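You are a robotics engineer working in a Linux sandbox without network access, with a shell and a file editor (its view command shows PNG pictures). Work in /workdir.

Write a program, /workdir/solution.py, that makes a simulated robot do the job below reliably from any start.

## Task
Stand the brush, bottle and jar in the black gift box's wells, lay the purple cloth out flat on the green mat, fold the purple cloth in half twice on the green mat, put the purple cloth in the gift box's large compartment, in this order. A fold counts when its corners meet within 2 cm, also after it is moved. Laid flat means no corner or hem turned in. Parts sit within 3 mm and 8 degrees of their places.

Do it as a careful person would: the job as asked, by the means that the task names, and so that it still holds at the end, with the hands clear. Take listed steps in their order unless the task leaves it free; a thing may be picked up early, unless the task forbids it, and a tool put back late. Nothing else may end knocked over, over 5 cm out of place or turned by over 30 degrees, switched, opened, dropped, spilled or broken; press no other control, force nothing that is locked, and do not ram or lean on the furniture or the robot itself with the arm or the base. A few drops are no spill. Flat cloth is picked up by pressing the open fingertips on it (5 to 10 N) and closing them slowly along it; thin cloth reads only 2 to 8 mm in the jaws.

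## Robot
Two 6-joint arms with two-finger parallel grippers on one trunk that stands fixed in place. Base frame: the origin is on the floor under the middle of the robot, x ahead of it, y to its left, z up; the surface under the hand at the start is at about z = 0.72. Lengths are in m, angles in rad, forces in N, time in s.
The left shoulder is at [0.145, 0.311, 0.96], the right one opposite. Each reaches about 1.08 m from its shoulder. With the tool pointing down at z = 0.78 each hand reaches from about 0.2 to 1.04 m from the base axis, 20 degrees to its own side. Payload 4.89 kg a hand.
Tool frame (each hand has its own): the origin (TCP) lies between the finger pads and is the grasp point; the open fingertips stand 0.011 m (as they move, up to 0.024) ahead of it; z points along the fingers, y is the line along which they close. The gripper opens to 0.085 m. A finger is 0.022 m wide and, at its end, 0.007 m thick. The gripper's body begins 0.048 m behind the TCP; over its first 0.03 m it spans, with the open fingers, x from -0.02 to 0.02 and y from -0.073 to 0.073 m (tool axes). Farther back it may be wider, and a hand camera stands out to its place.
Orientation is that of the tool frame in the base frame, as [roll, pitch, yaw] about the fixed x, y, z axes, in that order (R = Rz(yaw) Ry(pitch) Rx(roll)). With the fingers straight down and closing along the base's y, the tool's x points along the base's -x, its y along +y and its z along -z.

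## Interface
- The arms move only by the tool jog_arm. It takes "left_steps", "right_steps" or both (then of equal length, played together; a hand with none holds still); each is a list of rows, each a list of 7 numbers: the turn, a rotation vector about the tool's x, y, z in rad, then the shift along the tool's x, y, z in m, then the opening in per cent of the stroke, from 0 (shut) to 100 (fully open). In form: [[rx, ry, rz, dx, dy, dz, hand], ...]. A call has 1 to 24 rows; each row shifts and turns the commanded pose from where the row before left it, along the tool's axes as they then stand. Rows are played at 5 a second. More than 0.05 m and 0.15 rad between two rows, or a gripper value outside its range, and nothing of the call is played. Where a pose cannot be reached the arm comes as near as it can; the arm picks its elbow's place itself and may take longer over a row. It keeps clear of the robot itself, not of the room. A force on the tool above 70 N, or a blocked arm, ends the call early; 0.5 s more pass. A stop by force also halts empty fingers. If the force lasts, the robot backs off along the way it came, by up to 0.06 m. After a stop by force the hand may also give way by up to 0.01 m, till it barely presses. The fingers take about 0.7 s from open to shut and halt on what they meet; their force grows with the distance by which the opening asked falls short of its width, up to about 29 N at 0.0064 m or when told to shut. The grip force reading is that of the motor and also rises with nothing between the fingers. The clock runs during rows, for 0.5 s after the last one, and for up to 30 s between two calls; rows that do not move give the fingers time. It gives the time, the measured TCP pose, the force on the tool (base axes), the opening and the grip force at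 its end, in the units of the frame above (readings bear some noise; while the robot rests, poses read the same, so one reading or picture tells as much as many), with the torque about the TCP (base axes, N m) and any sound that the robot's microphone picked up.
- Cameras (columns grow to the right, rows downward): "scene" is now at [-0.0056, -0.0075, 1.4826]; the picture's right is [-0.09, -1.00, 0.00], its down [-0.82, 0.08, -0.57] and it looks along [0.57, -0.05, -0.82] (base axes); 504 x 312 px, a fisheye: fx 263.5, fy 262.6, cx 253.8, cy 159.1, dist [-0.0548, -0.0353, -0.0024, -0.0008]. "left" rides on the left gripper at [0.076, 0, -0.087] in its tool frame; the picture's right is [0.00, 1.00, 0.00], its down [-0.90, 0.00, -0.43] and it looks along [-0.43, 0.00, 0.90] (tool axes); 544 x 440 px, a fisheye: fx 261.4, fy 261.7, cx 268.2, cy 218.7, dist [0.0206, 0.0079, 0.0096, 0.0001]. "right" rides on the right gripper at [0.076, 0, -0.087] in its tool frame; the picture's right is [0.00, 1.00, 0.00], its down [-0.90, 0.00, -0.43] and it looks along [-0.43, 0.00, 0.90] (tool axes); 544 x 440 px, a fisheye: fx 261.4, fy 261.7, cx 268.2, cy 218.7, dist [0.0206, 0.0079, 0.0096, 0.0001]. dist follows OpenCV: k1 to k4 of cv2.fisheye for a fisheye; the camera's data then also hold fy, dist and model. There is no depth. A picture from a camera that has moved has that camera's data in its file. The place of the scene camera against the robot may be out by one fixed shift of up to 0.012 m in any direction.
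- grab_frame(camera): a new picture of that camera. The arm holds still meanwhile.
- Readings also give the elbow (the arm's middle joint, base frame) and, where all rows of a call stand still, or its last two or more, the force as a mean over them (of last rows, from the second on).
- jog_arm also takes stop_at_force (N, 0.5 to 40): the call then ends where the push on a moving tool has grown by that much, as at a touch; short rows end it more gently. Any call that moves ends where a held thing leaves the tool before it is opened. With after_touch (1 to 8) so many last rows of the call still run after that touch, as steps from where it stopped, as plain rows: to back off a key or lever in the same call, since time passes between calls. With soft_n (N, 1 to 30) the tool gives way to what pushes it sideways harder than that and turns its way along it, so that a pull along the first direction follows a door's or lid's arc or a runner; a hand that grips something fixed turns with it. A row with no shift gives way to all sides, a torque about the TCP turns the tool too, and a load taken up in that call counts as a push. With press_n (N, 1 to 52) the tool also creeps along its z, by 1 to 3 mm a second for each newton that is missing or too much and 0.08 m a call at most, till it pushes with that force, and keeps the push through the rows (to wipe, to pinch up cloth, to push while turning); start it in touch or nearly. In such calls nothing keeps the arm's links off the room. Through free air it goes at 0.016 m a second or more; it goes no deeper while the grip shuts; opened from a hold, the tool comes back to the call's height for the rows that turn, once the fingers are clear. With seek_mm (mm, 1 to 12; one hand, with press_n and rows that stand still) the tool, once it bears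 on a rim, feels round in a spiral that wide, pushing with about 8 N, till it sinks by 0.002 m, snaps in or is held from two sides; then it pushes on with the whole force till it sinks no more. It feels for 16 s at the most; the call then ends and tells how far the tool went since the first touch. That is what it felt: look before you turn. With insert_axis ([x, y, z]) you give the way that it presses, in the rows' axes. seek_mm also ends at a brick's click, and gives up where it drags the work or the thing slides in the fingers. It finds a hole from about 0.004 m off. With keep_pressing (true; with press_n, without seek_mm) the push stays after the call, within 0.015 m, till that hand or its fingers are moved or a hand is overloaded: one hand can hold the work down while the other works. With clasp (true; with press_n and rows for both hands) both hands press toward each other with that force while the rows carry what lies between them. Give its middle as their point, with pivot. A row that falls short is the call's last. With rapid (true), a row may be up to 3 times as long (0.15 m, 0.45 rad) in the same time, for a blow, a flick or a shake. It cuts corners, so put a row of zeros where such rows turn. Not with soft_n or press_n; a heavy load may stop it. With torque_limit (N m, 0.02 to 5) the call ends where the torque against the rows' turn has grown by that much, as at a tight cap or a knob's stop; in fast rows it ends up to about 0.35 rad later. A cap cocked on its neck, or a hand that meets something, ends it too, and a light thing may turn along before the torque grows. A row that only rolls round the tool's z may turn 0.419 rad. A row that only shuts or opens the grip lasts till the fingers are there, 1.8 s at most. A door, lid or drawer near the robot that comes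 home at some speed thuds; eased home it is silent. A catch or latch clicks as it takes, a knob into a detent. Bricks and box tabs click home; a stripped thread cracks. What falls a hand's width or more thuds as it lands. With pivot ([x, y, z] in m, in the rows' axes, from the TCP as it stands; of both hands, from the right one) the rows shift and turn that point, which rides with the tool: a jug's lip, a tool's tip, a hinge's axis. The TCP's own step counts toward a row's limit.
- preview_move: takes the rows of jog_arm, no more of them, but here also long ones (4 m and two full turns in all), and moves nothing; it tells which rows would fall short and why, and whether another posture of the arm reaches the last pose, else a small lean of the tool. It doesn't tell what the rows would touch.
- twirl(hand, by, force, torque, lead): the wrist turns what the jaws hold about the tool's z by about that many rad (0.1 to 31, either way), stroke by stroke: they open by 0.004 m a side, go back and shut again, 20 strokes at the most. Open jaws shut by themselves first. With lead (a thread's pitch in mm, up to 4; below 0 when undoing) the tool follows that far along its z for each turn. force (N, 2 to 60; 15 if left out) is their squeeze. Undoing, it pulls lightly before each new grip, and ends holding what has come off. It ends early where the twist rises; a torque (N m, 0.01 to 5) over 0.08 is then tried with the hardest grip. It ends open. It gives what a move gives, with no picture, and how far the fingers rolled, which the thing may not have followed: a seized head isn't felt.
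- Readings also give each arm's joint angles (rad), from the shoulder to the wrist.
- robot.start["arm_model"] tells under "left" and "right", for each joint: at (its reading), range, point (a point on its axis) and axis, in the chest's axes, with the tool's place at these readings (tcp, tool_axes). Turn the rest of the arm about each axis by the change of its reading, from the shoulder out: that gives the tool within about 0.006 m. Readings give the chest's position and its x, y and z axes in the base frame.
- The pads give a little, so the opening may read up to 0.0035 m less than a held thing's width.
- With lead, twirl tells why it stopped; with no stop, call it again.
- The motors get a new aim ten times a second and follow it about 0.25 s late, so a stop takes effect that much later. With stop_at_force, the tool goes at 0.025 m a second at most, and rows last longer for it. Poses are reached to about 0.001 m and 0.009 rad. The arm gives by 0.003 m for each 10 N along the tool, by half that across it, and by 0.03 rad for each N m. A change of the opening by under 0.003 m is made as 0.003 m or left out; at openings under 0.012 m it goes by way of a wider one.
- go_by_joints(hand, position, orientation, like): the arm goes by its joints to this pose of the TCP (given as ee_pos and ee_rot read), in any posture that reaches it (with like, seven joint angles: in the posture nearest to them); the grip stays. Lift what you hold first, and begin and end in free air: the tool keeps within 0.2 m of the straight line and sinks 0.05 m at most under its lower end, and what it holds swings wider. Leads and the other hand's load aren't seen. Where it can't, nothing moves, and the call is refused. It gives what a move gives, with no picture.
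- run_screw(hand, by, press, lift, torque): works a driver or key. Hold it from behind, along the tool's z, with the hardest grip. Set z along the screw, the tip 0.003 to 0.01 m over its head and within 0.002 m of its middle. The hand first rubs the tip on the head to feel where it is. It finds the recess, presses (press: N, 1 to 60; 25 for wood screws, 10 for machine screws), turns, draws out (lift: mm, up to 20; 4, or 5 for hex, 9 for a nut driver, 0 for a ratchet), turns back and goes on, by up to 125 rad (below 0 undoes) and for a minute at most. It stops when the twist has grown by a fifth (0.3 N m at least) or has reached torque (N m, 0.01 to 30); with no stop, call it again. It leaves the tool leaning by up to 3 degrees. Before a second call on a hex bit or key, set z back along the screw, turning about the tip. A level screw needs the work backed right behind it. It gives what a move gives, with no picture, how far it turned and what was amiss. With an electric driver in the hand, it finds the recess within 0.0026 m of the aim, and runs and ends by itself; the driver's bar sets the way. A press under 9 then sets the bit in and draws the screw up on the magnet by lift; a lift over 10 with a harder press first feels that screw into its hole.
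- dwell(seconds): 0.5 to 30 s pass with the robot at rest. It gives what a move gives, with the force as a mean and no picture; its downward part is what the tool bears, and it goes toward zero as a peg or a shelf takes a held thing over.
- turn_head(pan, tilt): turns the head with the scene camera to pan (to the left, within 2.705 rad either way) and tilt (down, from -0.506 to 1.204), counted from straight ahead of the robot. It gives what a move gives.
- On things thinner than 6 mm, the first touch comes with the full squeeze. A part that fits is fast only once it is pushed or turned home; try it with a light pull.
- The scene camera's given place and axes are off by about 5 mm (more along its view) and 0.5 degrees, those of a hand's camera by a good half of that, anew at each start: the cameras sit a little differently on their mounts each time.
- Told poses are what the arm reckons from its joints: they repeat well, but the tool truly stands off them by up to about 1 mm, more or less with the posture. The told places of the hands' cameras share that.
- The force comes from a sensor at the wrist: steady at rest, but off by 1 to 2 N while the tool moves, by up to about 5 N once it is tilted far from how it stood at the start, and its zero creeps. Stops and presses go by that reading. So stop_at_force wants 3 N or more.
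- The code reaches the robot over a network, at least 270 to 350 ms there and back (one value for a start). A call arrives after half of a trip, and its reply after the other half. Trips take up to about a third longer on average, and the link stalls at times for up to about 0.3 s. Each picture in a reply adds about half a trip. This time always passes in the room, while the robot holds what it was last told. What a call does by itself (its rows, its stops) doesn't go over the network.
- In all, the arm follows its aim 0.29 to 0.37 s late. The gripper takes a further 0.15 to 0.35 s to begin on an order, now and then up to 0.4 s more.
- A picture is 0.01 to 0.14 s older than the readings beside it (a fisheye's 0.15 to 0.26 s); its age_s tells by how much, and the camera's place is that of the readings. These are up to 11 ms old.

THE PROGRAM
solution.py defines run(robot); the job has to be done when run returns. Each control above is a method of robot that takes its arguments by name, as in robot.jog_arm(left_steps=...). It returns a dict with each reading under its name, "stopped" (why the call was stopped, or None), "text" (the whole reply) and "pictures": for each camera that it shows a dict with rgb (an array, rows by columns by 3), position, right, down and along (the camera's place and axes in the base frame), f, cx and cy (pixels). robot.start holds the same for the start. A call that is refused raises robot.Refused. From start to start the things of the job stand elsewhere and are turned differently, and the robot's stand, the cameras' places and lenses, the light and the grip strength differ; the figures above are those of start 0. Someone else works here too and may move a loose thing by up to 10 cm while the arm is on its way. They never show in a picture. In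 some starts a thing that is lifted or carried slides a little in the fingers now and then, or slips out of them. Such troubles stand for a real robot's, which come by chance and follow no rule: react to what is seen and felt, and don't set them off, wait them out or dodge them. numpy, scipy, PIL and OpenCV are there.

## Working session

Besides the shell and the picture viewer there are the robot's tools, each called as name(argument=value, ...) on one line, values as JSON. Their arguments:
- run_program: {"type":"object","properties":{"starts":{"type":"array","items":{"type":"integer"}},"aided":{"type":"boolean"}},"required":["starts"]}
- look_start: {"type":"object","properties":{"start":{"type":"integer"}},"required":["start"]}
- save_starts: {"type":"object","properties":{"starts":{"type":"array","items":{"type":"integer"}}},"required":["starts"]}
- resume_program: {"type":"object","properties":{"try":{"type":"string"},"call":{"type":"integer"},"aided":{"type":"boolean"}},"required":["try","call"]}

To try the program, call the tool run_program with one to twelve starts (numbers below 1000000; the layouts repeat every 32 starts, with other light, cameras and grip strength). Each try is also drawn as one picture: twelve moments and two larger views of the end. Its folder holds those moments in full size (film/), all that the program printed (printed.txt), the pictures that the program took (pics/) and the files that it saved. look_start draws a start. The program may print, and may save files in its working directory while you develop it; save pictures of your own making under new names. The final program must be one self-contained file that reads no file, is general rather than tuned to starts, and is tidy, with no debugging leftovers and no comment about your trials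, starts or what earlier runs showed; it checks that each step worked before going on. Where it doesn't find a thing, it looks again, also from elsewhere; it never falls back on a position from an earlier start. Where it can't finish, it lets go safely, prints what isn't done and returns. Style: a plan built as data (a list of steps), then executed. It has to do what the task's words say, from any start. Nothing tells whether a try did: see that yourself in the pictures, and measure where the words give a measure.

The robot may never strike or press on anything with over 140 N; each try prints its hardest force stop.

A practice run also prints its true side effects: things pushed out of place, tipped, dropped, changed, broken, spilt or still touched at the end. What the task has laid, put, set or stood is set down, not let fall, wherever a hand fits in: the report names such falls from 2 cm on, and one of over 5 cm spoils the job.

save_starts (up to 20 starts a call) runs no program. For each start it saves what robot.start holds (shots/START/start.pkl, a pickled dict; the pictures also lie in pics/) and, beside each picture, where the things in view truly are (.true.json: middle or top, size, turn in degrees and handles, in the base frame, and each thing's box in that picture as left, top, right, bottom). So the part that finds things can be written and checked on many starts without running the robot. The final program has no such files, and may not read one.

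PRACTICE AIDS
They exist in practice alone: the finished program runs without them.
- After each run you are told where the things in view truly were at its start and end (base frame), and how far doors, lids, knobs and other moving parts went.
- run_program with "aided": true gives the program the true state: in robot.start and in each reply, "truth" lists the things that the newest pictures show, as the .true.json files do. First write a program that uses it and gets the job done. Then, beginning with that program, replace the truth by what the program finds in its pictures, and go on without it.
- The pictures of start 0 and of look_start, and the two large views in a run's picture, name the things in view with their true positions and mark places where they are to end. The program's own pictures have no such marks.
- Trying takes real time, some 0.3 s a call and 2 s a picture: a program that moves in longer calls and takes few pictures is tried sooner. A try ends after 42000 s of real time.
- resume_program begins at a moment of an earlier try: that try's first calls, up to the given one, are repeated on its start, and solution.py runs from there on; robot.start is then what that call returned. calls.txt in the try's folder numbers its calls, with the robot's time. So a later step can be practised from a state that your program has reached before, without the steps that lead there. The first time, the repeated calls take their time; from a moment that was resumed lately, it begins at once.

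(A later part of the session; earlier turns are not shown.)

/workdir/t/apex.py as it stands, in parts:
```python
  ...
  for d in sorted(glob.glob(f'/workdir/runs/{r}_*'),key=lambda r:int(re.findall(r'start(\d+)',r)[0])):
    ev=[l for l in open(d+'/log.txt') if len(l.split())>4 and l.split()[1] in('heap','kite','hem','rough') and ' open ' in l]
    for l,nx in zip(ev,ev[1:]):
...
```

```bash
cd /workdir && cat dev/core.py dev/arms.py
```

```text
import contextlib
import copy
import itertools
from collections import namedtuple

import cv2
import numpy as np
from scipy import ndimage, optimize
from scipy.spatial.transform import Rotation

HANDS = ("left", "right")
OTHER = {"left": "right", "right": "left"}
TABLE = 0.72
UP = np.array([0.0, 0.0, 1.0])


class Trouble(Exception):
    """A step did not work out and has to be taken up again."""


# ---------------------------------------------------------------- geometry

def unit(v):
    v = np.asarray(v, float)
    return v / (np.linalg.norm(v) + 1e-12)


def length(v):
    return float(np.linalg.norm(v))


def wrap(angle, period=2 * np.pi):
    return (angle + period / 2) % period - period / 2


def heading(angle):
    return np.array([np.cos(angle), np.sin(angle)])


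def bearing(v):
    return float(np.arctan2(v[1], v[0]))


def leftward(v):
    return np.array([-v[1], v[0]])


def turned(vector):
    return Rotation.from_rotvec(vector).as_matrix()


def at_height(xy, z):
    xy = np.asarray(xy, float)
    return np.concatenate([xy, np.full(xy.shape[:-1] + (1,), z)], -1)


class Frame:
    """A place with three axes."""

    def __init__(self, place, axes):
        self.place, self.axes = np.asarray(place, float), np.asarray(axes, float)

    def __call__(self, points):
        return np.asarray(points, float) @ self.axes.T + self.place

    def __mul__(self, other):
        return Frame(self(other.place), self.axes @ other.axes)

    def inverse(self):
        return Frame(-self.place @ self.axes, self.axes.T)

    def nudged(self, change):
        """Shifted by the first three numbers and turned by the last three, in the base's axes."""
        return Frame(self.place + change[:3], turned(change[3:]) @ self.axes)

    def tilt(self):
        return float(np.arccos(np.clip(self.axes[2, 2], -1, 1)))


def pose(xy, z, yaw=0.0, lean=(0.0, 0.0)):
    """A hand's pose: its place, the way its camera faces, and the way its fingers lean off plumb."""
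    return np.array([xy[0], xy[1], z, yaw, lean[0], lean[1]], float)


def shifted(q, xy=(0.0, 0.0), z=0.0, yaw=0.0):
    return q + pose(xy, z, yaw)


def frame_of(q):
    return Frame(q[:3], turned([q[5], -q[4], 0.0]) @ turned(UP * q[3]) @ np.diag([-1.0, 1.0, -1.0]))


def pose_of(frame):
    along = frame.axes[:, 2]
    lean = unit(along[:2]) * np.arccos(np.clip(-along[2], -1, 1))
    plumb = turned([-lean[1], lean[0], 0.0]) @ frame.axes
    return pose(frame.place, frame.place[2], bearing(-plumb[:2, 0]), lean)


def refine(misfit, start, steps, rounds, scale=np.inf):
    """Gauss-Newton on misfit(x), which counts less and less beyond `scale`."""
    x = np.array(start, float)
    for _ in range(rounds):
        now = misfit(x)
        slopes = np.stack([misfit(x + step) - now for step in np.diag(steps)], 1)
        weights = 1 / np.sqrt(1 + (now / scale) ** 2)
        change = np.linalg.lstsq(slopes * weights[:, None], -now * weights, rcond=1e-4)[0]
        x += change / max(1.0, np.abs(change).max() / 12) * steps
        if np.abs(change).max() < 0.1:
            break
    return x


# ---------------------------------------------------------------- cameras

class View:
    """One fisheye picture with its camera's place."""

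    ANGLES = np.linspace(0.0, 1.35, 1400)

    def __init__(self, picture, opening=None):
        self.rgb = np.ascontiguousarray(picture["rgb"])
        self.place = np.array(picture["position"], float)
        self.axes = np.array([picture["right"], picture["down"], picture["along"]], float).T
        self.focal = np.array([picture["f"], picture.get("fy", picture["f"])], float)
        self.middle = np.array([picture["cx"], picture["cy"]], float)
        self.dist = np.array(picture.get("dist", np.zeros(4)), float)
        self.opening = opening

    def remounted(self, error):
        """The same view from a camera that sits off by `error` (shift and turn in its own axes)."""
        view = copy.copy(self)
        view.place, view.axes = self.place + self.axes @ error[:3], self.axes @ turned(error[3:])
        return view

    def _bend(self, t):
        k, s = self.dist, t * t
        return t * (1 + s * (k[0] + s * (k[1] + s * (k[2] + s * k[3]))))

    def project(self, points):
        q = (np.asarray(points, float) - self.place) @ self.axes
        r = np.hypot(q[..., 0], q[..., 1]) + 1e-12
        t = np.minimum(np.arctan2(r, q[..., 2]), self.ANGLES[-1])
        return q[..., :2] * (self._bend(t) / r)[..., None] * self.focal + self.middle

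    def cast(self, points, z):
        """Where the points appear on the level z."""
        rays = np.asarray(points, float) - self.place
        return (self.place + rays * ((z - self.place[2]) / np.minimum(rays[..., 2:], -1e-3)))[..., :2]

    def sample(self, image, points):
        px = self.project(points).astype(np.float32)
        return cv2.remap(image, px[..., 0], px[..., 1], cv2.INTER_LINEAR)

    def tints(self):
        """The logarithms of red over green, of blue over green, and of the brightness."""
        red, green, blue = np.log(cv2.GaussianBlur(self.rgb.astype(np.float32), (0, 0), 0.7) + 6).transpose(2, 0, 1)
        return red - green, blue - green, (red + green + blue) / 3

    def shows(self, points):
        """Which of the points lie in the picture, and not behind the camera's own gripper."""
        rows, columns = self.rgb.shape[:2]
        px = self.project(points)
        across, down = np.moveaxis((px - self.middle) / self.focal, -1, 0)
        seen = (px > 1).all(-1) & (px < (columns - 2, rows - 2)).all(-1) & (np.hypot(across, down) < 1.03)
        if self.opening is not None:
            across, gap = np.abs(across), self.opening / 0.27
            seen &= (down < 0.05 + 0.7 * self.opening) | (across < gap - 0.02) & (down < 0.52) \
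                | (across > gap + 0.14 + 1.2 * np.maximum(down - 0.1, 0)) & (down < 0.3)
        return seen


class Chart:
    """A square grid on a level; its columns run along x, its rows along y."""

    def __init__(self, centre, half, cell, z=TABLE):
        self.cell, self.z = cell, z
        self.size = int(round(2 * half / cell))
        self.origin = np.asarray(centre[:2], float) - half
        self.points = at_height(self.place(np.stack(np.meshgrid(*[np.arange(self.size)] * 2), -1)), z)

    def place(self, cells):
        return self.origin + np.asarray(cells, float) * self.cell

    def cells(self, xy):
        return (np.asarray(xy, float) - self.origin) / self.cell

    def patches(self, mask):
        """The outlines of the mask's patches with their areas, largest first."""
        outlines = cv2.findContours(mask.astype(np.uint8), cv2.RETR_EXTERNAL, cv2.CHAIN_APPROX_NONE)[0]
        found = [(self.place(outline[:, 0]), cv2.contourArea(outline) * self.cell ** 2) for outline in outlines]
        return sorted(found, key=lambda patch: -patch[1])


def rectangle_round(points):
    """The corners of the least rectangle round the points, anticlockwise."""
    corners = cv2.boxPoints(cv2.minAreaRect((points * 1000).astype(np.float32))).astype(float) / 1000
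    return corners if leftward(corners[1] - corners[0]) @ (corners[2] - corners[1]) > 0 else corners[::-1]


# ---------------------------------------------------------------- the arms

STROKE = 0.085


def fingertip(opening):
    """How far the fingertips stand ahead of the TCP."""
    return 0.024 - 0.013 * (max(opening - 0.01, 0) / 0.075) ** 2


def gripper_blocks(opening):
    """The gripper with its camera as blocks (low and high corner) in the tool's frame, for y >= 0."""
    tip, gap = fingertip(opening), opening / 2
    return np.array([[(-0.011, gap, tip - 0.038), (0.011, gap + 0.0075, tip)],
                     [(-0.014, gap, tip - 0.045), (0.014, gap + 0.016, tip - 0.026)],
                     [(-0.02, gap, -0.048), (0.02, gap + 0.031, tip - 0.045)],
                     [(-0.02, 0, -0.078), (0.02, max(gap + 0.031, 0.06), -0.048)],
                     [(-0.042, 0, -0.3), (0.042, 0.046, -0.078)],
                     [(0.04, 0, -0.13), (0.1, 0.025, -0.078)]])


def clearance(q, opening, points):
    """How far a gripper at q keeps from the points, and (but for its fingertips) from the table."""
    blocks, tool = gripper_blocks(opening), frame_of(q)
    middles, halves = blocks.mean(1), (blocks[:, 1] - blocks[:, 0]) / 2
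    upward = tool.axes[2] * (1, np.sign(-tool.axes[2, 1]), 1)
    above = (q[2] + middles @ upward - halves @ np.abs(upward))[1:].min() - TABLE
    local = tool.inverse()(points)
    local[:, 1] = np.abs(local[:, 1])
    outside = np.abs(local[:, None] - middles) - halves
    apart = np.linalg.norm(np.maximum(outside, 0), axis=2) + np.minimum(outside.max(2), 0)
    return min(above - 0.01, apart.min(initial=1.0))


class Slip(Trouble):
    """What a hand held has left it."""


class Stuck(Trouble):
    """An arm cannot go where it was to."""


class Arms:
    """Both arms, moved through poses in the base frame."""

    UPPER_ARM, FOREARM = 0.425, 0.3922
    REACH = 0.800            # shoulder to first wrist joint, a little short of a straight elbow
    FOLDED = 0.195           # the same with the elbow bent as far as it goes
    WRIST_SIDE, WRIST_OUT, WRIST_BACK = 0.1333, 0.0997, 0.242
    ROLL = 2.9

    def __init__(self, robot):
        self.robot = robot
        self.readings = dict(robot.start)
        self.grip = {hand: STROKE for hand in HANDS}
        self.mount = {camera: np.zeros(6) for camera in HANDS + ("scene",)}
        chest = np.array(robot.start["chest position"])
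        self.shoulder = {hand: chest + robot.start["arm_model"][hand]["point"][0] for hand in HANDS}

    def call(self, control, **arguments):
        try:
            reply = getattr(self.robot, control)(**arguments)
        except self.robot.Refused as refusal:
            raise Trouble(f"{control} was refused: {refusal}") from None
        self.readings.update(reply)
        DBG.note(reply)  # dbg
        return reply

    def look(self, camera):
        picture = self.call("grab_frame", camera=camera)["pictures"][camera]
        view = View(picture, self.opening(camera) if camera in HANDS else None).remounted(self.mount[camera])
        DBG.saw(self, camera, view)  # dbg
        return view

    def place(self, hand):
        return np.array(self.readings[hand + "_ee_pos"], float)

    def frame(self, hand):
        return Frame(self.place(hand), Rotation.from_euler("xyz", self.readings[hand + "_ee_rot"]).as_matrix())

    def opening(self, hand):
        return self.readings[hand + "_opening"]

    def squeeze(self, hand):
        return self.readings[hand + "_grasp_force"]

    def pose(self, hand):
        q = pose_of(self.frame(hand))
        roll = self.readings[hand + "_joint angles"][6] * (1 if hand == "left" else -1)
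        about = self.posture(hand, q)[0] + roll
        q[3] = about + wrap(q[3] - about)
        return q

    def posture(self, hand, q):
        """The way the arm points with the hand at q, and how far out and up its forearm ends."""
        along = frame_of(q).axes[:, 2]
        wrist = q[:3] - self.WRIST_BACK * along - self.shoulder[hand]
        side = self.WRIST_SIDE * (1 if hand == "left" else -1)
        azimuth = bearing(wrist) + np.arcsin(np.clip(side / length(wrist[:2]), -1, 1))
        joint = wrist - self.WRIST_OUT * unit(np.cross(along, at_height(leftward(heading(azimuth)), 0)))
        return azimuth, np.array([joint[:2] @ heading(azimuth), joint[2]])

    def stretch(self, hand, q):
        """By how much q is too far for the arm."""
        return length(self.posture(hand, q)[1]) - self.REACH

    def cramp(self, hand, q):
        """By how much q is too near for the arm."""
        return self.FOLDED - length(self.posture(hand, q)[1])

    def links(self, hand, q):
        """Points along the arm, from the shoulder to the wrist, with the hand at q."""
        azimuth, end = self.posture(hand, q)
        span = length(end)
        rise = np.arccos(np.clip((self.UPPER_ARM ** 2 + span ** 2 - self.FOREARM ** 2) / (2 * self.UPPER_ARM * span), -1, 1))
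        in_plane = np.linspace(self.UPPER_ARM * heading(bearing(end) + rise), end, 6)
        points = self.shoulder[hand] + in_plane @ np.array([at_height(heading(azimuth), 0), UP])
        aside = at_height(leftward(heading(azimuth)), 0) * self.WRIST_SIDE * (-1 if hand == "left" else 1)
        upper_arm = np.linspace(self.shoulder[hand], points[0], 4) + aside
        return np.vstack([upper_arm, points, points[-1] + aside / 2, points[-1] + aside, frame_of(q)(-UP * self.WRIST_BACK)])

    def clear_of(self, hand, q, opening, points):
        """How far the gripper and the arm keep from the points, with the hand at q."""
        free = clearance(q, opening, points)
        if length(q[4:]) > 0.4:
            free = min(free, np.linalg.norm(self.links(hand, q)[7:, None] - points, axis=2).min() - 0.075)
        return free

    def apart(self, poses):
        """How much room is left between the two arms with the hands at these poses."""
        gripper = np.array([(0, 0, 0), (0, 0.04, -0.06), (0, -0.04, -0.06), (0.08, 0, -0.1), (0, 0, -0.16)])
        radii = np.append(np.full(13, 0.065), [0.03, 0.04, 0.04, 0.04, 0.055])
        first, second = (np.vstack([self.links(hand, q), frame_of(q)(gripper)]) for hand, q in poses.items())
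        return (np.linalg.norm(first[:, None] - second, axis=2) - radii[:, None] - radii).min()

    def azimuth(self, hand, xy):
        return self.posture(hand, pose(xy, TABLE))[0]

    def unwound(self, hand, q, period=2 * np.pi):
        """Of the poses that do the same as q, the one that turns the wrist least."""
        ahead = self.posture(hand, q)[0]
        return shifted(q, yaw=ahead + wrap(q[3] - ahead, period) - q[3])

    def twist(self, hand, q):
        return abs(q[3] - self.posture(hand, q)[0])

    def leaned(self, hand, q, way=None, most=1.2):
        """q, leaning further (outward, or along `way`) just enough to be reached; None if that fails."""
        way = unit(q[:2] - self.shoulder[hand][:2]) if way is None else way

        def excess(lean):
            return self.stretch(hand, q + pose((0, 0), 0, 0, way * lean))
        if excess(0.0) <= 0:
            return q
        if excess(most) > 0:
            return None
        return q + pose((0, 0), 0, 0, way * optimize.brentq(excess, 0.0, most, xtol=1e-3))

    def drawn_in(self, hand, q):
        """q, drawn toward the shoulder as far as the arm needs to reach it."""
        inward = unit(self.shoulder[hand][:2] - q[:2])
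        return next((near for near in (shifted(q, inward * by) for by in np.arange(0, 0.3, 0.01)) if self.stretch(hand, near) <= 0), q)

    def within_reach(self, hand, q):
        """The nearest pose to q that the arm reaches: leaning outward, and drawn in if that is too little."""
        inward = unit(self.shoulder[hand][:2] - q[:2])
        q = q + pose((0, 0), 0, 0, inward * np.clip(self.cramp(hand, q) / self.WRIST_BACK, 0, 0.5))
        most = max(np.interp(q[2] - TABLE, (0.1, 0.18), (0.9, 1.2)) - length(q[4:]), 0.01)
        for step in range(150):
            reached = self.leaned(hand, shifted(q, inward * 0.004 * step), most=most)
            if reached is not None:
                ahead = self.posture(hand, reached)[0]
                return shifted(reached, yaw=np.clip(q[3], ahead - self.ROLL, ahead + self.ROLL) - q[3])
        return q

    def play(self, paths, **options):
        """Play one (pose, opening) a row for each hand named; returns why it stopped, or None."""
        rows = {hand: [] for hand in paths}
        for hand, path in paths.items():
            before = self.frame(hand)
            for q, opening in path:
                step = before.inverse() * frame_of(q)
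                rows[hand].append([*Rotation.from_matrix(step.axes).as_rotvec(), *step.place, 100 * opening / STROKE])
                before = frame_of(q)
        count = len(next(iter(rows.values())))
        for first in range(0, count, 24):
            reply = self.call("jog_arm", **{hand + "_steps": rows[hand][first:first + 24] for hand in rows}, **options)
            for hand in rows:
                self.grip[hand] = paths[hand][min(first + 24, count) - 1][1]
            if reply.get("stopped"):
                "as much as was asked" in reply["stopped"] or DBG.log("stopped", reply["stopped"][:130])  # dbg
                return reply["stopped"]
        return None

    def paths(self, routes, step=0.045):
        """Each hand's poses, row by row and in step with the other, from where it is through its route."""
        def steps(first, last):
            jumps = last - first
            count = max(np.linalg.norm(jumps[:, :3], axis=1).max() / step, np.linalg.norm(jumps[:, 3:], axis=1).max() / 0.13)
            return np.linspace(first, last, max(int(np.ceil(count - 0.01)), 1) + 1)[1:]

        rows = [np.array([self.pose(hand) for hand in routes])]
        for leg in range(max(len(route) for route in routes.values())):
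            for row in steps(rows[-1], np.array([route[min(leg, len(route) - 1)] for route in routes.values()])):
                rows += list(steps(rows[-1], np.array([self.within_reach(hand, q) for hand, q in zip(routes, row)])))
        return dict(zip(routes, map(list, np.swapaxes(rows, 0, 1))))

    def least_gap(self, routes):
        """How near these routes bring the arms to each other, where that is nearer than they are."""
        still, paths = {hand: self.pose(hand) for hand in HANDS}, self.paths(routes)
        gaps = np.array([self.apart({**still, **dict(zip(paths, row))}) for row in zip(*paths.values())])
        return gaps[gaps < gaps[0] - 0.01].min(initial=np.inf)

    def move(self, routes, grips=None, step=0.045, rest=0, **options):
        """Take each hand named through its list of poses; returns why it stopped, or None."""
        grips, paths = {**self.grip, **(grips or {})}, self.paths(routes, step)
        if self.least_gap(routes) < -0.025:
            raise Stuck("the arms would get in each other's way")
        paths = {hand: path[1:] + [path[-1]] * rest for hand, path in paths.items()}
        stopped = self.play({hand: [(q, grips[hand]) for q in path] for hand, path in paths.items()}, **options)
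        if stopped and "left the tool" in stopped:
            raise Slip("it slipped from the fingers")
        shortfall = max(length(self.place(hand) - paths[hand][-1][:3]) for hand in paths)
        if shortfall > 0.006 and not stopped: DBG.log("SHORT", {h: (np.round(self.pose(h), 3), np.round(paths[h][-1], 3)) for h in paths}, self.readings["text"][:200])  # dbg
        if shortfall > 0.02 and "stop_at_force" not in options:
            raise Stuck("an arm was held up on its way")
        return stopped

    def go(self, hand, *route, grip=None, **options):
        return self.move({hand: route}, None if grip is None else {hand: grip}, **options)

    def set_grips(self, grips, rows=2):
        return self.play({hand: [(self.pose(hand), grip)] * rows for hand, grip in grips.items()})

    def raised(self, hand, z):
        """The hand's pose, lifted to z if it is lower."""
        return shifted(self.pose(hand), z=max(0.0, z - self.place(hand)[2]))
```

```bash
cd /workdir && cat dev/room.py dev/parts.py && cat dev/e12.py
```

```text
# ---------------------------------------------------------------- the workplace

def free_from(obstacles, middle, way, half):
    """How far the obstacles keep from an oblong round `middle`, with its first side along `way`."""
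    return (np.abs((obstacles[:, :2] - middle) @ np.transpose([way, leftward(way)])) - half).max(1).min()


class Workplace:
    """What is known of the table, and the ways of looking at it."""

    HIGH = TABLE + 0.38      # over everything on and beside the table
    LOW = TABLE + 0.14       # over everything on the box's board
    HANDY = 0.55             # how far ahead of the robot both hands work best
    TABLE_END = 0.745        # from the mat's middle, past the box; tall furniture stands beyond

    def __init__(self, robot):
        self.arms = Arms(robot)
        self.mat = self.box = self.box_hand = None
        self.parts, self.filled = {}, set()
        self.dice = np.random.default_rng(0)

    def spot(self, out, along):
        """The place so far out from the mat's middle, and so far along toward the box."""
        return self.mat + out * self.out + along * self.to_box

    def parking(self, hand):
        """Where a hand waits: high up before its shoulder, and well aside of the mat."""
        aside = self.arms.shoulder[hand][1]
        if self.box_hand:
            aside = max(aside, self.spot(self.middle, 0.5 if hand == self.box_hand else -0.45)[1], key=lambda y: y * aside)
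        return pose((0.5, aside), self.HIGH + 0.08)

    def route(self, hand, q, aside):
        """A way to q over everything on the table; it rises and sinks so far `aside`, toward the arm's own side."""
        arms, now = self.arms, self.arms.pose(hand)
        z = max(q[2], self.HIGH if length(now[:2] - q[:2]) > 0.33 or now[2] > self.HIGH else self.LOW)
        if not aside:
            return [arms.drawn_in(hand, arms.raised(hand, z)), arms.drawn_in(hand, shifted(q, z=z - q[2])), q]
        side = np.array([0.0, np.copysign(aside, arms.shoulder[hand][1])])
        ends = [shifted(each, z=max(self.LOW - each[2], 0.0)) for each in (now, q)]
        first, last = (shifted(each, side * (each[2] < self.HIGH)) for each in ends)
        over = [arms.drawn_in(hand, shifted(each, z=max(z - each[2], 0.0))) for each in (first, last)]
        return [ends[0], first, *over, last, ends[1], q]

    def bring(self, poses, grip=None, staying=()):
        """Take hands to their poses, clear of each other; park any other that is not `staying`."""
        arms = self.arms
        parkers = {hand: self.parking(hand) for hand in HANDS if hand not in poses and hand not in staying
                   and length(arms.pose(hand) - self.parking(hand)) > 0.03}
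        if parkers and poses and arms.least_gap({hand: self.route(hand, q, 0.0) for hand, q in {**poses, **parkers}.items()}) < 0.03:
            self.bring(parkers, staying=HANDS)
            parkers = {}
        if poses or parkers:
            options = []
            for aside in (0.0, 0.12, 0.22):
                routes = {hand: self.route(hand, q, aside) for hand, q in {**poses, **parkers}.items()}
                options.append((min(arms.least_gap(routes), 0.025) - 0.04 * aside, routes))
                if options[0][0] > 0.02:
                    break
            arms.move(max(options, key=lambda each: each[0])[1], None if grip is None else dict.fromkeys(poses, grip), rest=2)

    def park(self):
        """Take both hands out of the way; one after the other where they hinder each other."""
        arms = self.arms
        try:
            return self.bring({})
        except Stuck:
            pass
        for aside in (0.22, 0.0, 0.12):
            for hand in sorted(HANDS, key=lambda hand: arms.place(hand)[0]):
                with contextlib.suppress(Trouble):
                    arms.move({hand: self.route(hand, self.parking(hand), aside)})

    def crowding(self, hand, q):
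        """How deep the arm would come into the room beside the table, or into the other arm's, with the hand at q."""
        points = self.arms.links(hand, q)
        beyond = (points[:, :2] - self.mat) @ self.to_box - self.TABLE_END + 0.08
        return max(0.0, np.minimum(beyond, self.HIGH - points[:, 2]).max(), 0.38 - length(q[:2] - self.arms.shoulder[OTHER[hand]][:2]))

    def handiest(self, xy):
        """The hand that works at xy with the least strain."""
        def strain(hand):
            q = pose(xy, TABLE + 0.05)
            return self.arms.stretch(hand, q) + 1.5 * self.crowding(hand, self.arms.within_reach(hand, q))
        return min(HANDS, key=strain)

    def views_of(self, hand, xy, z, turns):
        """Pictures with the hand above xy and its wrist turned several ways."""
        arms = self.arms
        ahead = arms.azimuth(hand, xy)
        turns = sorted(turns, reverse=bool(arms.pose(hand)[3] > ahead))
        views = []
        for turn in turns:
            self.bring({hand: pose(xy, z, ahead + turn)}, arms.grip[hand] if arms.squeeze(hand) > 3 else STROKE)
            views.append(arms.look(hand))
        return views

    def head_views(self, pans=(0.45, -0.45, 0.0), tilt=0.92):
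        self.park()
        views = []
        for pan in pans:
            self.arms.call("turn_head", pan=pan, tilt=tilt)
            views.append(self.arms.look("scene"))
        return views

    def survey(self, attempt):
        """Find the mat and the box with the head's camera."""
        views = self.head_views(np.array([0.45, -0.45, 0.0]) * (1 + 0.5 * attempt), 0.92 + 0.15 * (-1) ** attempt * attempt)
        corners = mat_corners(views)
        if corners is None:
            raise Trouble("the green mat is not in sight")
        self.mat = corners.mean(0)
        score, self.box = max((box_roughly(view, self.mat, 0.6) for view in views), key=lambda found: found[0])
        if score < 0.5:
            raise Trouble("the gift box is not in sight")
        ways = [unit(side) for side in corners - np.roll(corners, 1, 0)]
        self.to_box = max(ways, key=lambda way: way @ (self.box.place[:2] - self.mat))
        self.out = max(leftward(self.to_box), -leftward(self.to_box), key=lambda way: way[0])
        self.left = leftward(self.out)
        self.box_hand = "left" if self.to_box @ self.left > 0 else "right"
        self.middle = self.HANDY - self.mat @ self.out
        DBG.log("mat", self.mat, "out", self.out, "box", score, self.box.place)  # dbg

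    def calibrate(self, attempt):
        """Measure how each hand's camera sits on its mount, from views of the mat's lines."""
        arms = self.arms
        for hand in HANDS:
            offset = self.mat - arms.shoulder[hand][:2]
            centre = self.mat - unit(offset) * np.clip(length(offset) - 0.65, -0.06, 0.12)
            arms.mount[hand], views = np.zeros(6), []
            for turn, aside, height in ((-2.0, 0.07, 0.28), (0.0, -0.07, 0.28), (2.0, 0.07, 0.28), (2.2, -0.05, 0.14),
                                        (0.7, 0.06, 0.14), (-0.7, -0.06, 0.14), (-2.2, 0.0, 0.14)):
                xy = centre + aside * leftward(unit(offset))
                views += self.views_of(hand, xy, TABLE + height + 0.01 * attempt, [turn])
            error = mount_error(views, centre)
            DBG.log("mount", hand, error * 1000)  # dbg
            if length(error[:3]) > 0.016 or length(error[3:]) > 0.035:
                raise Trouble(f"the {hand} camera's views of the mat do not agree")
            arms.mount[hand] = error

    def find_box(self, hand):
        """Measure where the box stands now, looking wider for it if it has gone from its place."""
        guess = self.box
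        for attempt in range(4):
            views = self.views_of(hand, guess((0.09, 0.0, 0.0))[:2], self.LOW + 0.01, (-1.57, 0.0, 1.57))
            box, share = box_closely(views, guess, self.filled)
            DBG.box(box, share)  # dbg
            if share > 0.55 and length(box.place - guess.place) < 0.03:
                for part in PARTS:
                    if part.well in self.filled:
                        self.parts[part.name] = box * self.box.inverse() * self.parts[part.name]
                self.box = box
                return views
            if share > 0.55:
                guess = box
            elif attempt < 2:
                view, = self.views_of(hand, guess.place[:2], self.HIGH, [1.5 * attempt])
                guess = box_roughly(view, guess.place, 0.15)[1]
            else:
                guess = max((box_roughly(view, self.mat, 0.6) for view in self.head_views()), key=lambda found: found[0])[1]
        raise Trouble("the gift box could not be measured")

    def find_part(self, part):
        """Find roughly where a part is, with ever wider looks."""
        known = self.parts.get(part.name)
        centre = self.box.place[:2] if known is None else known.place[:2]
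        away = unit(centre - self.arms.shoulder[self.handiest(centre)][:2])
        for xy in (centre, centre + 0.15 * away, (centre + self.mat) / 2, centre - 0.15 * away):
            views = self.views_of(self.handiest(xy), xy, self.HIGH - 0.03, (-2.0, 0.0, 2.0))
            for each in PARTS:
                if each is part or each.name not in self.parts:
                    frame, overlap = spot_part(each, views, xy, 0.42)
                    DBG.part("spot", each, frame, overlap)  # dbg
                    if overlap > 0.45:
                        self.parts[each.name] = frame
                    elif each is part:
                        self.parts.pop(part.name, None)
            if part.name in self.parts:
                return
        raise Trouble(f"the {part.name} is not in sight")

    def measure_part(self, part, hand):
        """Measure a part from close by; False if it is not near where it was last seen."""
        for _ in range(3):
            xy = self.parts[part.name](UP * part.height / 2)[:2]
            views = self.views_of(hand, xy, self.LOW, (-1.57, 0.0, 1.57))
            frame, overlap = spot_part(part, views, xy, 0.14)
            if overlap > 0.45:
                frame, overlap = part_closely(part, views, frame, (1.5, 0.8))
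            DBG.part("measure", part, frame, overlap)  # dbg
            if overlap <= 0.45:
                return False
            self.parts[part.name] = frame
            if length(frame(UP * part.height / 2)[:2] - xy) < 0.025 and overlap > 0.58:
                return True
        return False

    def floor(self, xy):
        """How far above the table the fingertips would come to bear at xy."""
        inside = (np.abs(self.box.inverse()(at_height(xy, TABLE))[:2]) < BOX[:2] / 2).all()
        return self.box(COMPARTMENT)[2] - TABLE if inside else 0.0

    def obstacles(self, but=None):
        """Points on the box and on the parts."""
        rim = oblong(BOX[:2] - BOX_WALL, 0.004)[0]
        clouds = [self.box(at_height(rim, z)) for z in (BOX[2], BOX[2] - 0.012)]
        for part in PARTS:
            if part is not but and part.name in self.parts:
                points = np.vstack([piece.points for piece in part.pieces])
                if not part.round:
                    points = at_height(oblong((part.width, 0.1), 0.005)[0], part.height)
                clouds.append(self.parts[part.name](points))
        return np.vstack(clouds)

    def within_mat(self, points):
        """How far the points keep within the mat's edges."""
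        return (MAT / 2 - np.abs((points - self.mat) @ np.transpose([self.out, self.to_box]))).min()

# ---------------------------------------------------------------- standing the parts in their wells

# `held` is the hand's frame in the part's own; `pick` and `put` are the hand's poses at either end.
Carry = namedtuple("Carry", "cost hand held pick put opening")


class Fitter:
    """Stands the parts in the box's wells."""

    def __init__(self, room):
        self.room, self.arms = room, room.arms
        self.whims = {}          # extra costs that vary the choice of grip from one attempt to the next
        self.doubted = None      # where a part was thought to be when it last seemed to have been moved
        self.carried = None

    def seat(self, part):
        return self.room.box * Frame(at_height(part.well, WELL_FLOOR), np.eye(3))

    def strain(self, hand, q, opening, obstacles):
        """How awkward it is to come down to q; infinite where that cannot be done."""
        arms = self.arms
        if arms.stretch(hand, q) > -0.002 or arms.cramp(hand, q) > -0.002 or arms.twist(hand, q) > arms.ROLL - 0.15:
            return np.inf
        free = min(clearance(shifted(q, z=z), opening, obstacles) for z in (0.0, 0.015, 0.035))
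        if free < -0.001:
            return np.inf
        return 60 * max(0.008 - free, 0) + 0.04 * arms.twist(hand, q) + 12 * self.room.crowding(hand, q)

    def grasps(self, part, frame, pitch):
        """The ways to grip the part with the fingers pitched so, each as (cost, hand's pose, its frame in the part's)."""
        lying = frame.tilt() > 0.8
        aim = frame(UP * (min(0.028, part.height / 2) if lying else part.hold))
        if lying:
            depth, yaws = 0.005, bearing(frame.axes[:, 2]) + np.array([0, np.pi])
        else:
            depth = (part.hold - part.lowest - 0.011 * np.sin(abs(pitch))) / np.cos(pitch)
            yaws = np.arange(24) * np.pi / 12 if part.round else bearing(frame.axes[:, 1]) + np.array([0, np.pi])
        for yaw in yaws:
            slope = 0.0 if part.round else np.arcsin(-frame.axes[:2, 2] @ heading(yaw))
            upright = frame if part.round else Frame(frame.place, turned(UP * yaw) @ turned([0, -slope, 0]) @ turned(UP * np.pi / 2))
            square = frame_of(pose(aim, aim[2], yaw, heading(yaw) * (pitch + slope)))
            back = Frame(UP * (depth - fingertip(part.width)), np.eye(3))
            for roll in (0.0,) if part.round else (0.0, -0.12, 0.12, -0.24, 0.24):
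                rolled = Frame(aim, turned(at_height(heading(yaw), 0) * roll) @ square.axes)
                yield 3 * abs(roll), pose_of(rolled * back), upright.inverse() * square * back

    def best_carry(self, part, goals, pitches):
        """The least awkward way to take the part to one of the goals (frames), or None."""
        frame, obstacles, best = self.room.parts[part.name], self.room.obstacles(part), None
        for hand, pitch in itertools.product(HANDS, pitches):
            picks = []
            for cost, q, held in self.grasps(part, frame, pitch):
                q = self.arms.unwound(hand, q)
                cost += 1.5 * abs(pitch) + self.whims[hand] @ heading(q[3])
                picks += [(cost + extra + self.strain(hand, q, part.width + play, obstacles), q, held, part.width + play)
                          for extra, play in ((0.0, 0.02), (0.15, 0.008))]
            picks = sorted((each for each in picks if np.isfinite(each[0])), key=lambda each: each[0])
            for (cost, pick, held, opening), goal in itertools.product(picks[:1 if part.round and frame.tilt() < 0.8 else 4], goals):
                put = self.arms.unwound(hand, pose_of(goal * held))
                total = cost + self.strain(hand, put, part.width + 0.008, obstacles)
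                if total < (np.inf if best is None else best.cost):
                    best = Carry(total, hand, held, pick, put, opening)
        return best

    def free_spot(self, part):
        """A place on the mat, clear of the things, that both hands come near."""
        room = self.room
        spots = [room.spot(*offset) for offset in itertools.product(np.linspace(-0.15, 0.15, 7), repeat=2)]
        obstacles = room.obstacles(part)[:, :2]
        return min(spots, key=lambda xy: max(length(xy - self.arms.shoulder[hand][:2]) for hand in HANDS)
                   + 5 * max(0.0, 0.13 - np.linalg.norm(obstacles - xy, axis=1).min()))

    def plan(self, part):
        """The next carry, and whether it ends in the well; else it ends on the mat, upright where it can."""
        frame, spot = self.room.parts[part.name], self.free_spot(part)
        spins = [Frame((0, 0, 0), turned(UP * yaw)) for yaw in np.arange(24) * np.pi / 12]
        standing = [Frame(at_height(spot, TABLE), spin.axes) for spin in spins]
        gentle, near_spot = (0.0, -0.08, 0.08, -0.16, 0.16, -0.25, 0.25, -0.35, 0.35, -0.45), length(frame.place[:2] - spot) < 0.1
        if frame.tilt() < 0.8:
            carry = self.best_carry(part, [self.seat(part) * spin for spin in spins[::1 if part.round else 12]], gentle)
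            home = carry is not None and (carry.cost < 1.6 or near_spot)
            carry = carry if home else self.best_carry(part, standing, gentle)
        else:
            axes = turned(UP * (bearing(-self.room.to_box) - bearing(frame.axes[:, 2]))) @ frame.axes
            lying = Frame(at_height(spot, TABLE + part.width / 2) - axes[:, 2] * part.height / 2, axes)
            home, carry = False, near_spot and self.best_carry(part, standing, (-1.0, -1.1)) or self.best_carry(part, [lying], gentle)
        if carry is None:
            raise Trouble(f"there is no room to grip the {part.name}")
        return carry, home

    def still_there(self, part, hand):
        """Whether one more picture shows the part where it was measured, or it was measured there twice."""
        known = self.room.parts[part.name]
        view = self.arms.look(hand)
        if not view.shows(known(UP * part.height)) or self.doubted is not None and length(self.doubted - known.place) < 0.003:
            return True
        frame, overlap = part_closely(part, [view], known, (1.5,))
        moved = view.cast(frame(UP * part.hold), TABLE) - view.cast(known(UP * part.hold), TABLE)
        DBG.log("still there", round(overlap, 2), moved * 1000)  # dbg
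        self.doubted = None if overlap > 0.4 and length(moved) < 0.004 else known.place
        return self.doubted is None

    def pick(self, part, carry):
        """Grip the part; returns the hand's frame in the part's own."""
        arms, hand = self.arms, carry.hand
        self.room.bring({hand: shifted(carry.pick, z=0.075)}, STROKE)
        if not self.still_there(part, hand):
            raise Trouble(f"the {part.name} has been moved")
        arms.go(hand, shifted(carry.pick, z=0.045), grip=carry.opening, rest=1)
        if not arms.go(hand, carry.pick, step=0.006, stop_at_force=4):
            arms.go(hand, carry.pick, rest=1)
        DBG.log("down", (arms.place(hand) - carry.pick[:3]) * 1000, arms.readings[hand + "_force"])  # dbg
        if arms.place(hand)[2] - carry.pick[2] > 0.004:
            raise Trouble(f"the fingers met something on the way to the {part.name}")
        error = frame_of(carry.pick).inverse() * arms.frame(hand)
        arms.play({hand: [(arms.pose(hand), opening) for opening in (part.width + 0.004, part.width - 0.003, 0.0, 0.0)]})
        DBG.log("gripped", arms.opening(hand), arms.squeeze(hand), error.place * 1000)  # dbg
        self.carried = (part, carry)
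        if not self.holds(part, hand):
            raise Trouble(f"the fingers missed the {part.name}")
        return carry.held * Frame(error.place * (1, 0, 1), error.axes)

    def holds(self, part, hand):
        return part.width - 0.006 < self.arms.opening(hand) < part.width + 0.003 and self.arms.squeeze(hand) > 3

    def carry_over(self, part, carry):
        """Lift the part just over what lies on its way, and bring it above its goal."""
        arms, hand = self.arms, carry.hand
        obstacles = self.room.obstacles(part)
        way = np.linspace(arms.place(hand)[:2], carry.put[:2], 12)
        near = np.linalg.norm(obstacles[:, None, :2] - way, axis=2).min(1) < 0.09
        z = obstacles[near, 2].max(initial=TABLE + 0.01) + 0.016 + length(carry.held.place)
        arms.go(hand, shifted(arms.pose(hand), z=0.015), step=0.008)
        arms.go(hand, arms.raised(hand, z), shifted(carry.put, z=max(z - carry.put[2], 0.02)), step=0.03, rest=2)
        if not self.holds(part, hand):
            raise Slip(f"the {part.name} slipped from the fingers")

    def lower(self, hand, put):
        """Lower the held part to `put`; True unless it comes to bear well above that."""
        arms = self.arms
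        arms.go(hand, shifted(put, z=0.018), step=0.012, rest=1)
        arms.go(hand, shifted(put, z=0.016), rest=1)
        arms.go(hand, shifted(put, z=-0.006), step=0.002, stop_at_force=4)
        DBG.log("lowered", (arms.place(hand) - put[:3]) * 1000, arms.readings[hand + "_force"])  # dbg
        return arms.place(hand)[2] - put[2] < 0.0035

    def let_go(self, part, hand):
        arms, self.carried = self.arms, None
        arms.set_grips({hand: max(part.width, arms.opening(hand)) + 0.008}, 4)
        arms.go(hand, shifted(arms.pose(hand), z=0.05), step=0.015)

    def put_down(self):
        """Set a part that is still held back where it was taken, and open the fingers."""
        if self.carried:
            part, carry = self.carried
            with contextlib.suppress(Trouble):
                if self.holds(part, carry.hand):
                    self.carry_over(part, carry._replace(put=carry.pick))
            with contextlib.suppress(Trouble):
                if self.arms.squeeze(carry.hand) > 3:
                    self.arms.go(carry.hand, shifted(self.arms.pose(carry.hand), z=-0.2), step=0.005, stop_at_force=4)
            self.let_go(part, carry.hand)

    def insert(self, part, carry, held):
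        """Lower the held part into its well and let go; True if it was felt to sink in."""
        room, arms, hand = self.room, self.arms, carry.hand
        spin = self.seat(part).inverse() * frame_of(carry.put) * carry.held.inverse()
        box, share = box_closely([arms.look(hand)], room.box, room.filled)
        DBG.log("box check", share, (box.place - room.box.place) * 1000)  # dbg
        if share < 0.5 or length(box(at_height(part.well, 0)) - room.box(at_height(part.well, 0))) > 0.0025:
            room.find_box(hand)
        put = arms.unwound(hand, pose_of(self.seat(part) * spin * held))
        if length(arms.place(hand)[:2] - put[:2]) > 0.01:
            room.bring({hand: shifted(put, z=0.03)})
        sunk = self.lower(hand, put)
        if not sunk:
            DBG.inhand("stuck", self, part, hand, held)  # dbg
            arms.play({hand: [(arms.pose(hand), 0.0)] * 3}, press_n=8, seek_mm=4, insert_axis=list(-arms.frame(hand).axes[2]))
            DBG.log("seek", (arms.place(hand) - put[:3]) * 1000, arms.readings["text"][:80], arms.readings["text"][-300:])  # dbg
            sunk = arms.place(hand)[2] - put[2] < 0.0035
        left_at = (arms.frame(hand) * held.inverse()).place
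        room.parts[part.name] = Frame(at_height(left_at[:2], self.seat(part).place[2]), (self.seat(part) * spin).axes)
        self.let_go(part, hand)
        return sunk

    def seen_sunk(self, part, hand, expected):
        """Whether the part is seen where it is expected, sunk in a well."""
        views = self.room.views_of(hand, expected.place[:2], self.room.LOW + 0.005, (-1.57, 1.57))
        frame, overlap = part_closely(part, views, expected, sunk=INSERT_TOP - WELL_FLOOR)
        off = expected.inverse() * frame
        skew = 0.0 if part.round else abs(wrap(bearing(off.axes[:, 0]), np.pi))
        DBG.log("seated?", part.name, round(overlap, 2), off.place * 1000, round(np.degrees(skew), 1)); DBG.seat(part)  # dbg
        return overlap > 0.4 and length(off.place[:2]) < 0.004 and off.place[2] < 0.0035 and skew < 0.1

    def sits(self, part, hand):
        """Whether the part is seen in its well, with the box measured afresh."""
        room = self.room
        room.filled.add(part.well)
        room.find_box(hand)
        if self.seen_sunk(part, hand, self.seat(part)):
            room.parts[part.name] = self.seat(part)
        else:
            room.filled.discard(part.well)
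        return part.well in room.filled

    def stand(self, part, attempt):
        """Take the part to its well, by way of the mat if it lies on its side or is hard to get at."""
        room = self.room
        self.whims = {hand: room.dice.normal(size=2) * 0.1 * min(attempt, 3) for hand in HANDS}
        room.filled.discard(part.well)
        for _ in range(5):
            if part.name not in room.parts:
                room.find_part(part)
            looker = room.handiest(room.parts[part.name].place[:2])
            if not room.measure_part(part, looker):
                room.find_part(part)
                continue
            carry, home = self.plan(part)
            DBG.log("carry", part.name, home, round(carry.cost, 2), carry.hand, carry.pick, carry.put, carry.opening)  # dbg
            if home:
                if carry.hand != looker and not room.measure_part(part, carry.hand):
                    continue
                room.find_box(carry.hand)
                carry, home = self.plan(part)
            held = self.pick(part, carry)
            self.carry_over(part, carry)
            if home:
                if self.insert(part, carry, held) and self.seen_sunk(part, carry.hand, room.parts[part.name]) or self.sits(part, carry.hand):
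                    room.filled.add(part.well)
                    return
                raise Trouble(f"the {part.name} does not sit in its well")
            self.lower(carry.hand, carry.put)
            self.let_go(part, carry.hand)
            room.parts[part.name] = frame_of(carry.put) * carry.held.inverse()
        raise Trouble(f"the {part.name} could not be brought to its well")

ORDER = [0, 3, 4, 6, 9, 10, 16, 19, 20, 23, 25, 31]
K = ORDER.index(START) if START in ORDER else 0
ST = [("open", 0.012, 0.045, 0.0, 0.5), ("open", 0.012, 0.045, 0.025, 0.5), ("spine", 0.004, 0.052, 0.0, 0.5), ("open", 0.006, 0.05, 0.012, 0.3)]


def variant(k):
    return dict(back=[0.015, 0.008][k // 6 % 2], pin=[0.75, 0.5][k // 3 % 2], corner=[(0.015, 0.042), (0.011, 0.046)][k % 2], edge=0.0, cap=1180,
                fold=[(0.016, 0.05, 0.06), (0.016, 0.044, 0.03), (0.02, 0.05, 0.09)][k % 3], taut=[0.0, 0.002][k // 2 % 2], stow=ST[k % 4])


V = variant(K)
PARTS_TOO = True


def run(robot):
    room = Workplace(robot); DBG.arms = room.arms; DBG.note(robot.start); hands = Pincher(room); S = Spreader(hands); fitter = Fitter(room)
    steps = [room.survey, room.calibrate] + [lambda k, p=p: fitter.stand(p, k) for p in PARTS if PARTS_TOO]
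    for step in steps:
        for k in range(4):
            try:
                step(k); break
            except Trouble as t:
                DBG.log('TROUBLE', t)
                with contextlib.suppress(Trouble):
                    fitter.put_down()
                    room.arms.move({h: [room.arms.raised(h, room.LOW)] for h in HANDS})
            except Exception:
                DBG.log(traceback.format_exc()); print('crash'); break
    F = Folder(hands)
    DBG.log('PARTS DONE real', time.time() - DBG.t0)
    for k in range(K, K + 60, 5):
        V.update(variant(k)); DBG.log(V)
        try:
            o = S.lay_flat(); DBG.log('FLAT')
            o = F.fold_once(o)
            o = F.fold_again(o)
            DBG.packet = k % 2
            F.stow(o)
        except Trouble as t:
            DBG.log('TROUBLE', t); S.put_down()
        except SystemExit:
            S.put_down(); break
        except Exception:
            DBG.log(traceback.format_exc()); print('crash'); break
        if DBG.now() > V['cap'] - 120: break
    DBG.log('real', time.time() - DBG.t0)
```

```bash
cd /workdir && ls runs | tail -30 | tr '\n' ' '; echo; for r in 018 019; do for d in runs/${r}*; do grep -H -E "^ *[0-9.]+ (fold1|fold2|stowed) v" $d/log.txt | sed -E 's/runs\///; s/\/log.txt//; s/sides.*//' ; done; done | awk '{print $1,$2,$3,$4,$(NF-1),$NF}' | column -c 200; grep -n "let_go\|def lay_doubled" -A1 dev018/fold.py | head -30
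```

```text
016_start4 016_start6 016_start8 016_start9 017_start0 017_start4 018_start0 018_start10 018_start16 018_start19 018_start20 018_start23 018_start25 018_start3 018_start31 018_start4 018_start6 018_start9 019_start0 019_start10 019_start16 019_start19 019_start20 019_start23 019_start25 019_start3 019_start31 019_start4 019_start6 019_start9 
40:        hands.let_go(HANDS, 0.04, 0.02 * lead)
41-        hands.seen_at = middlebash: column: command not found
```

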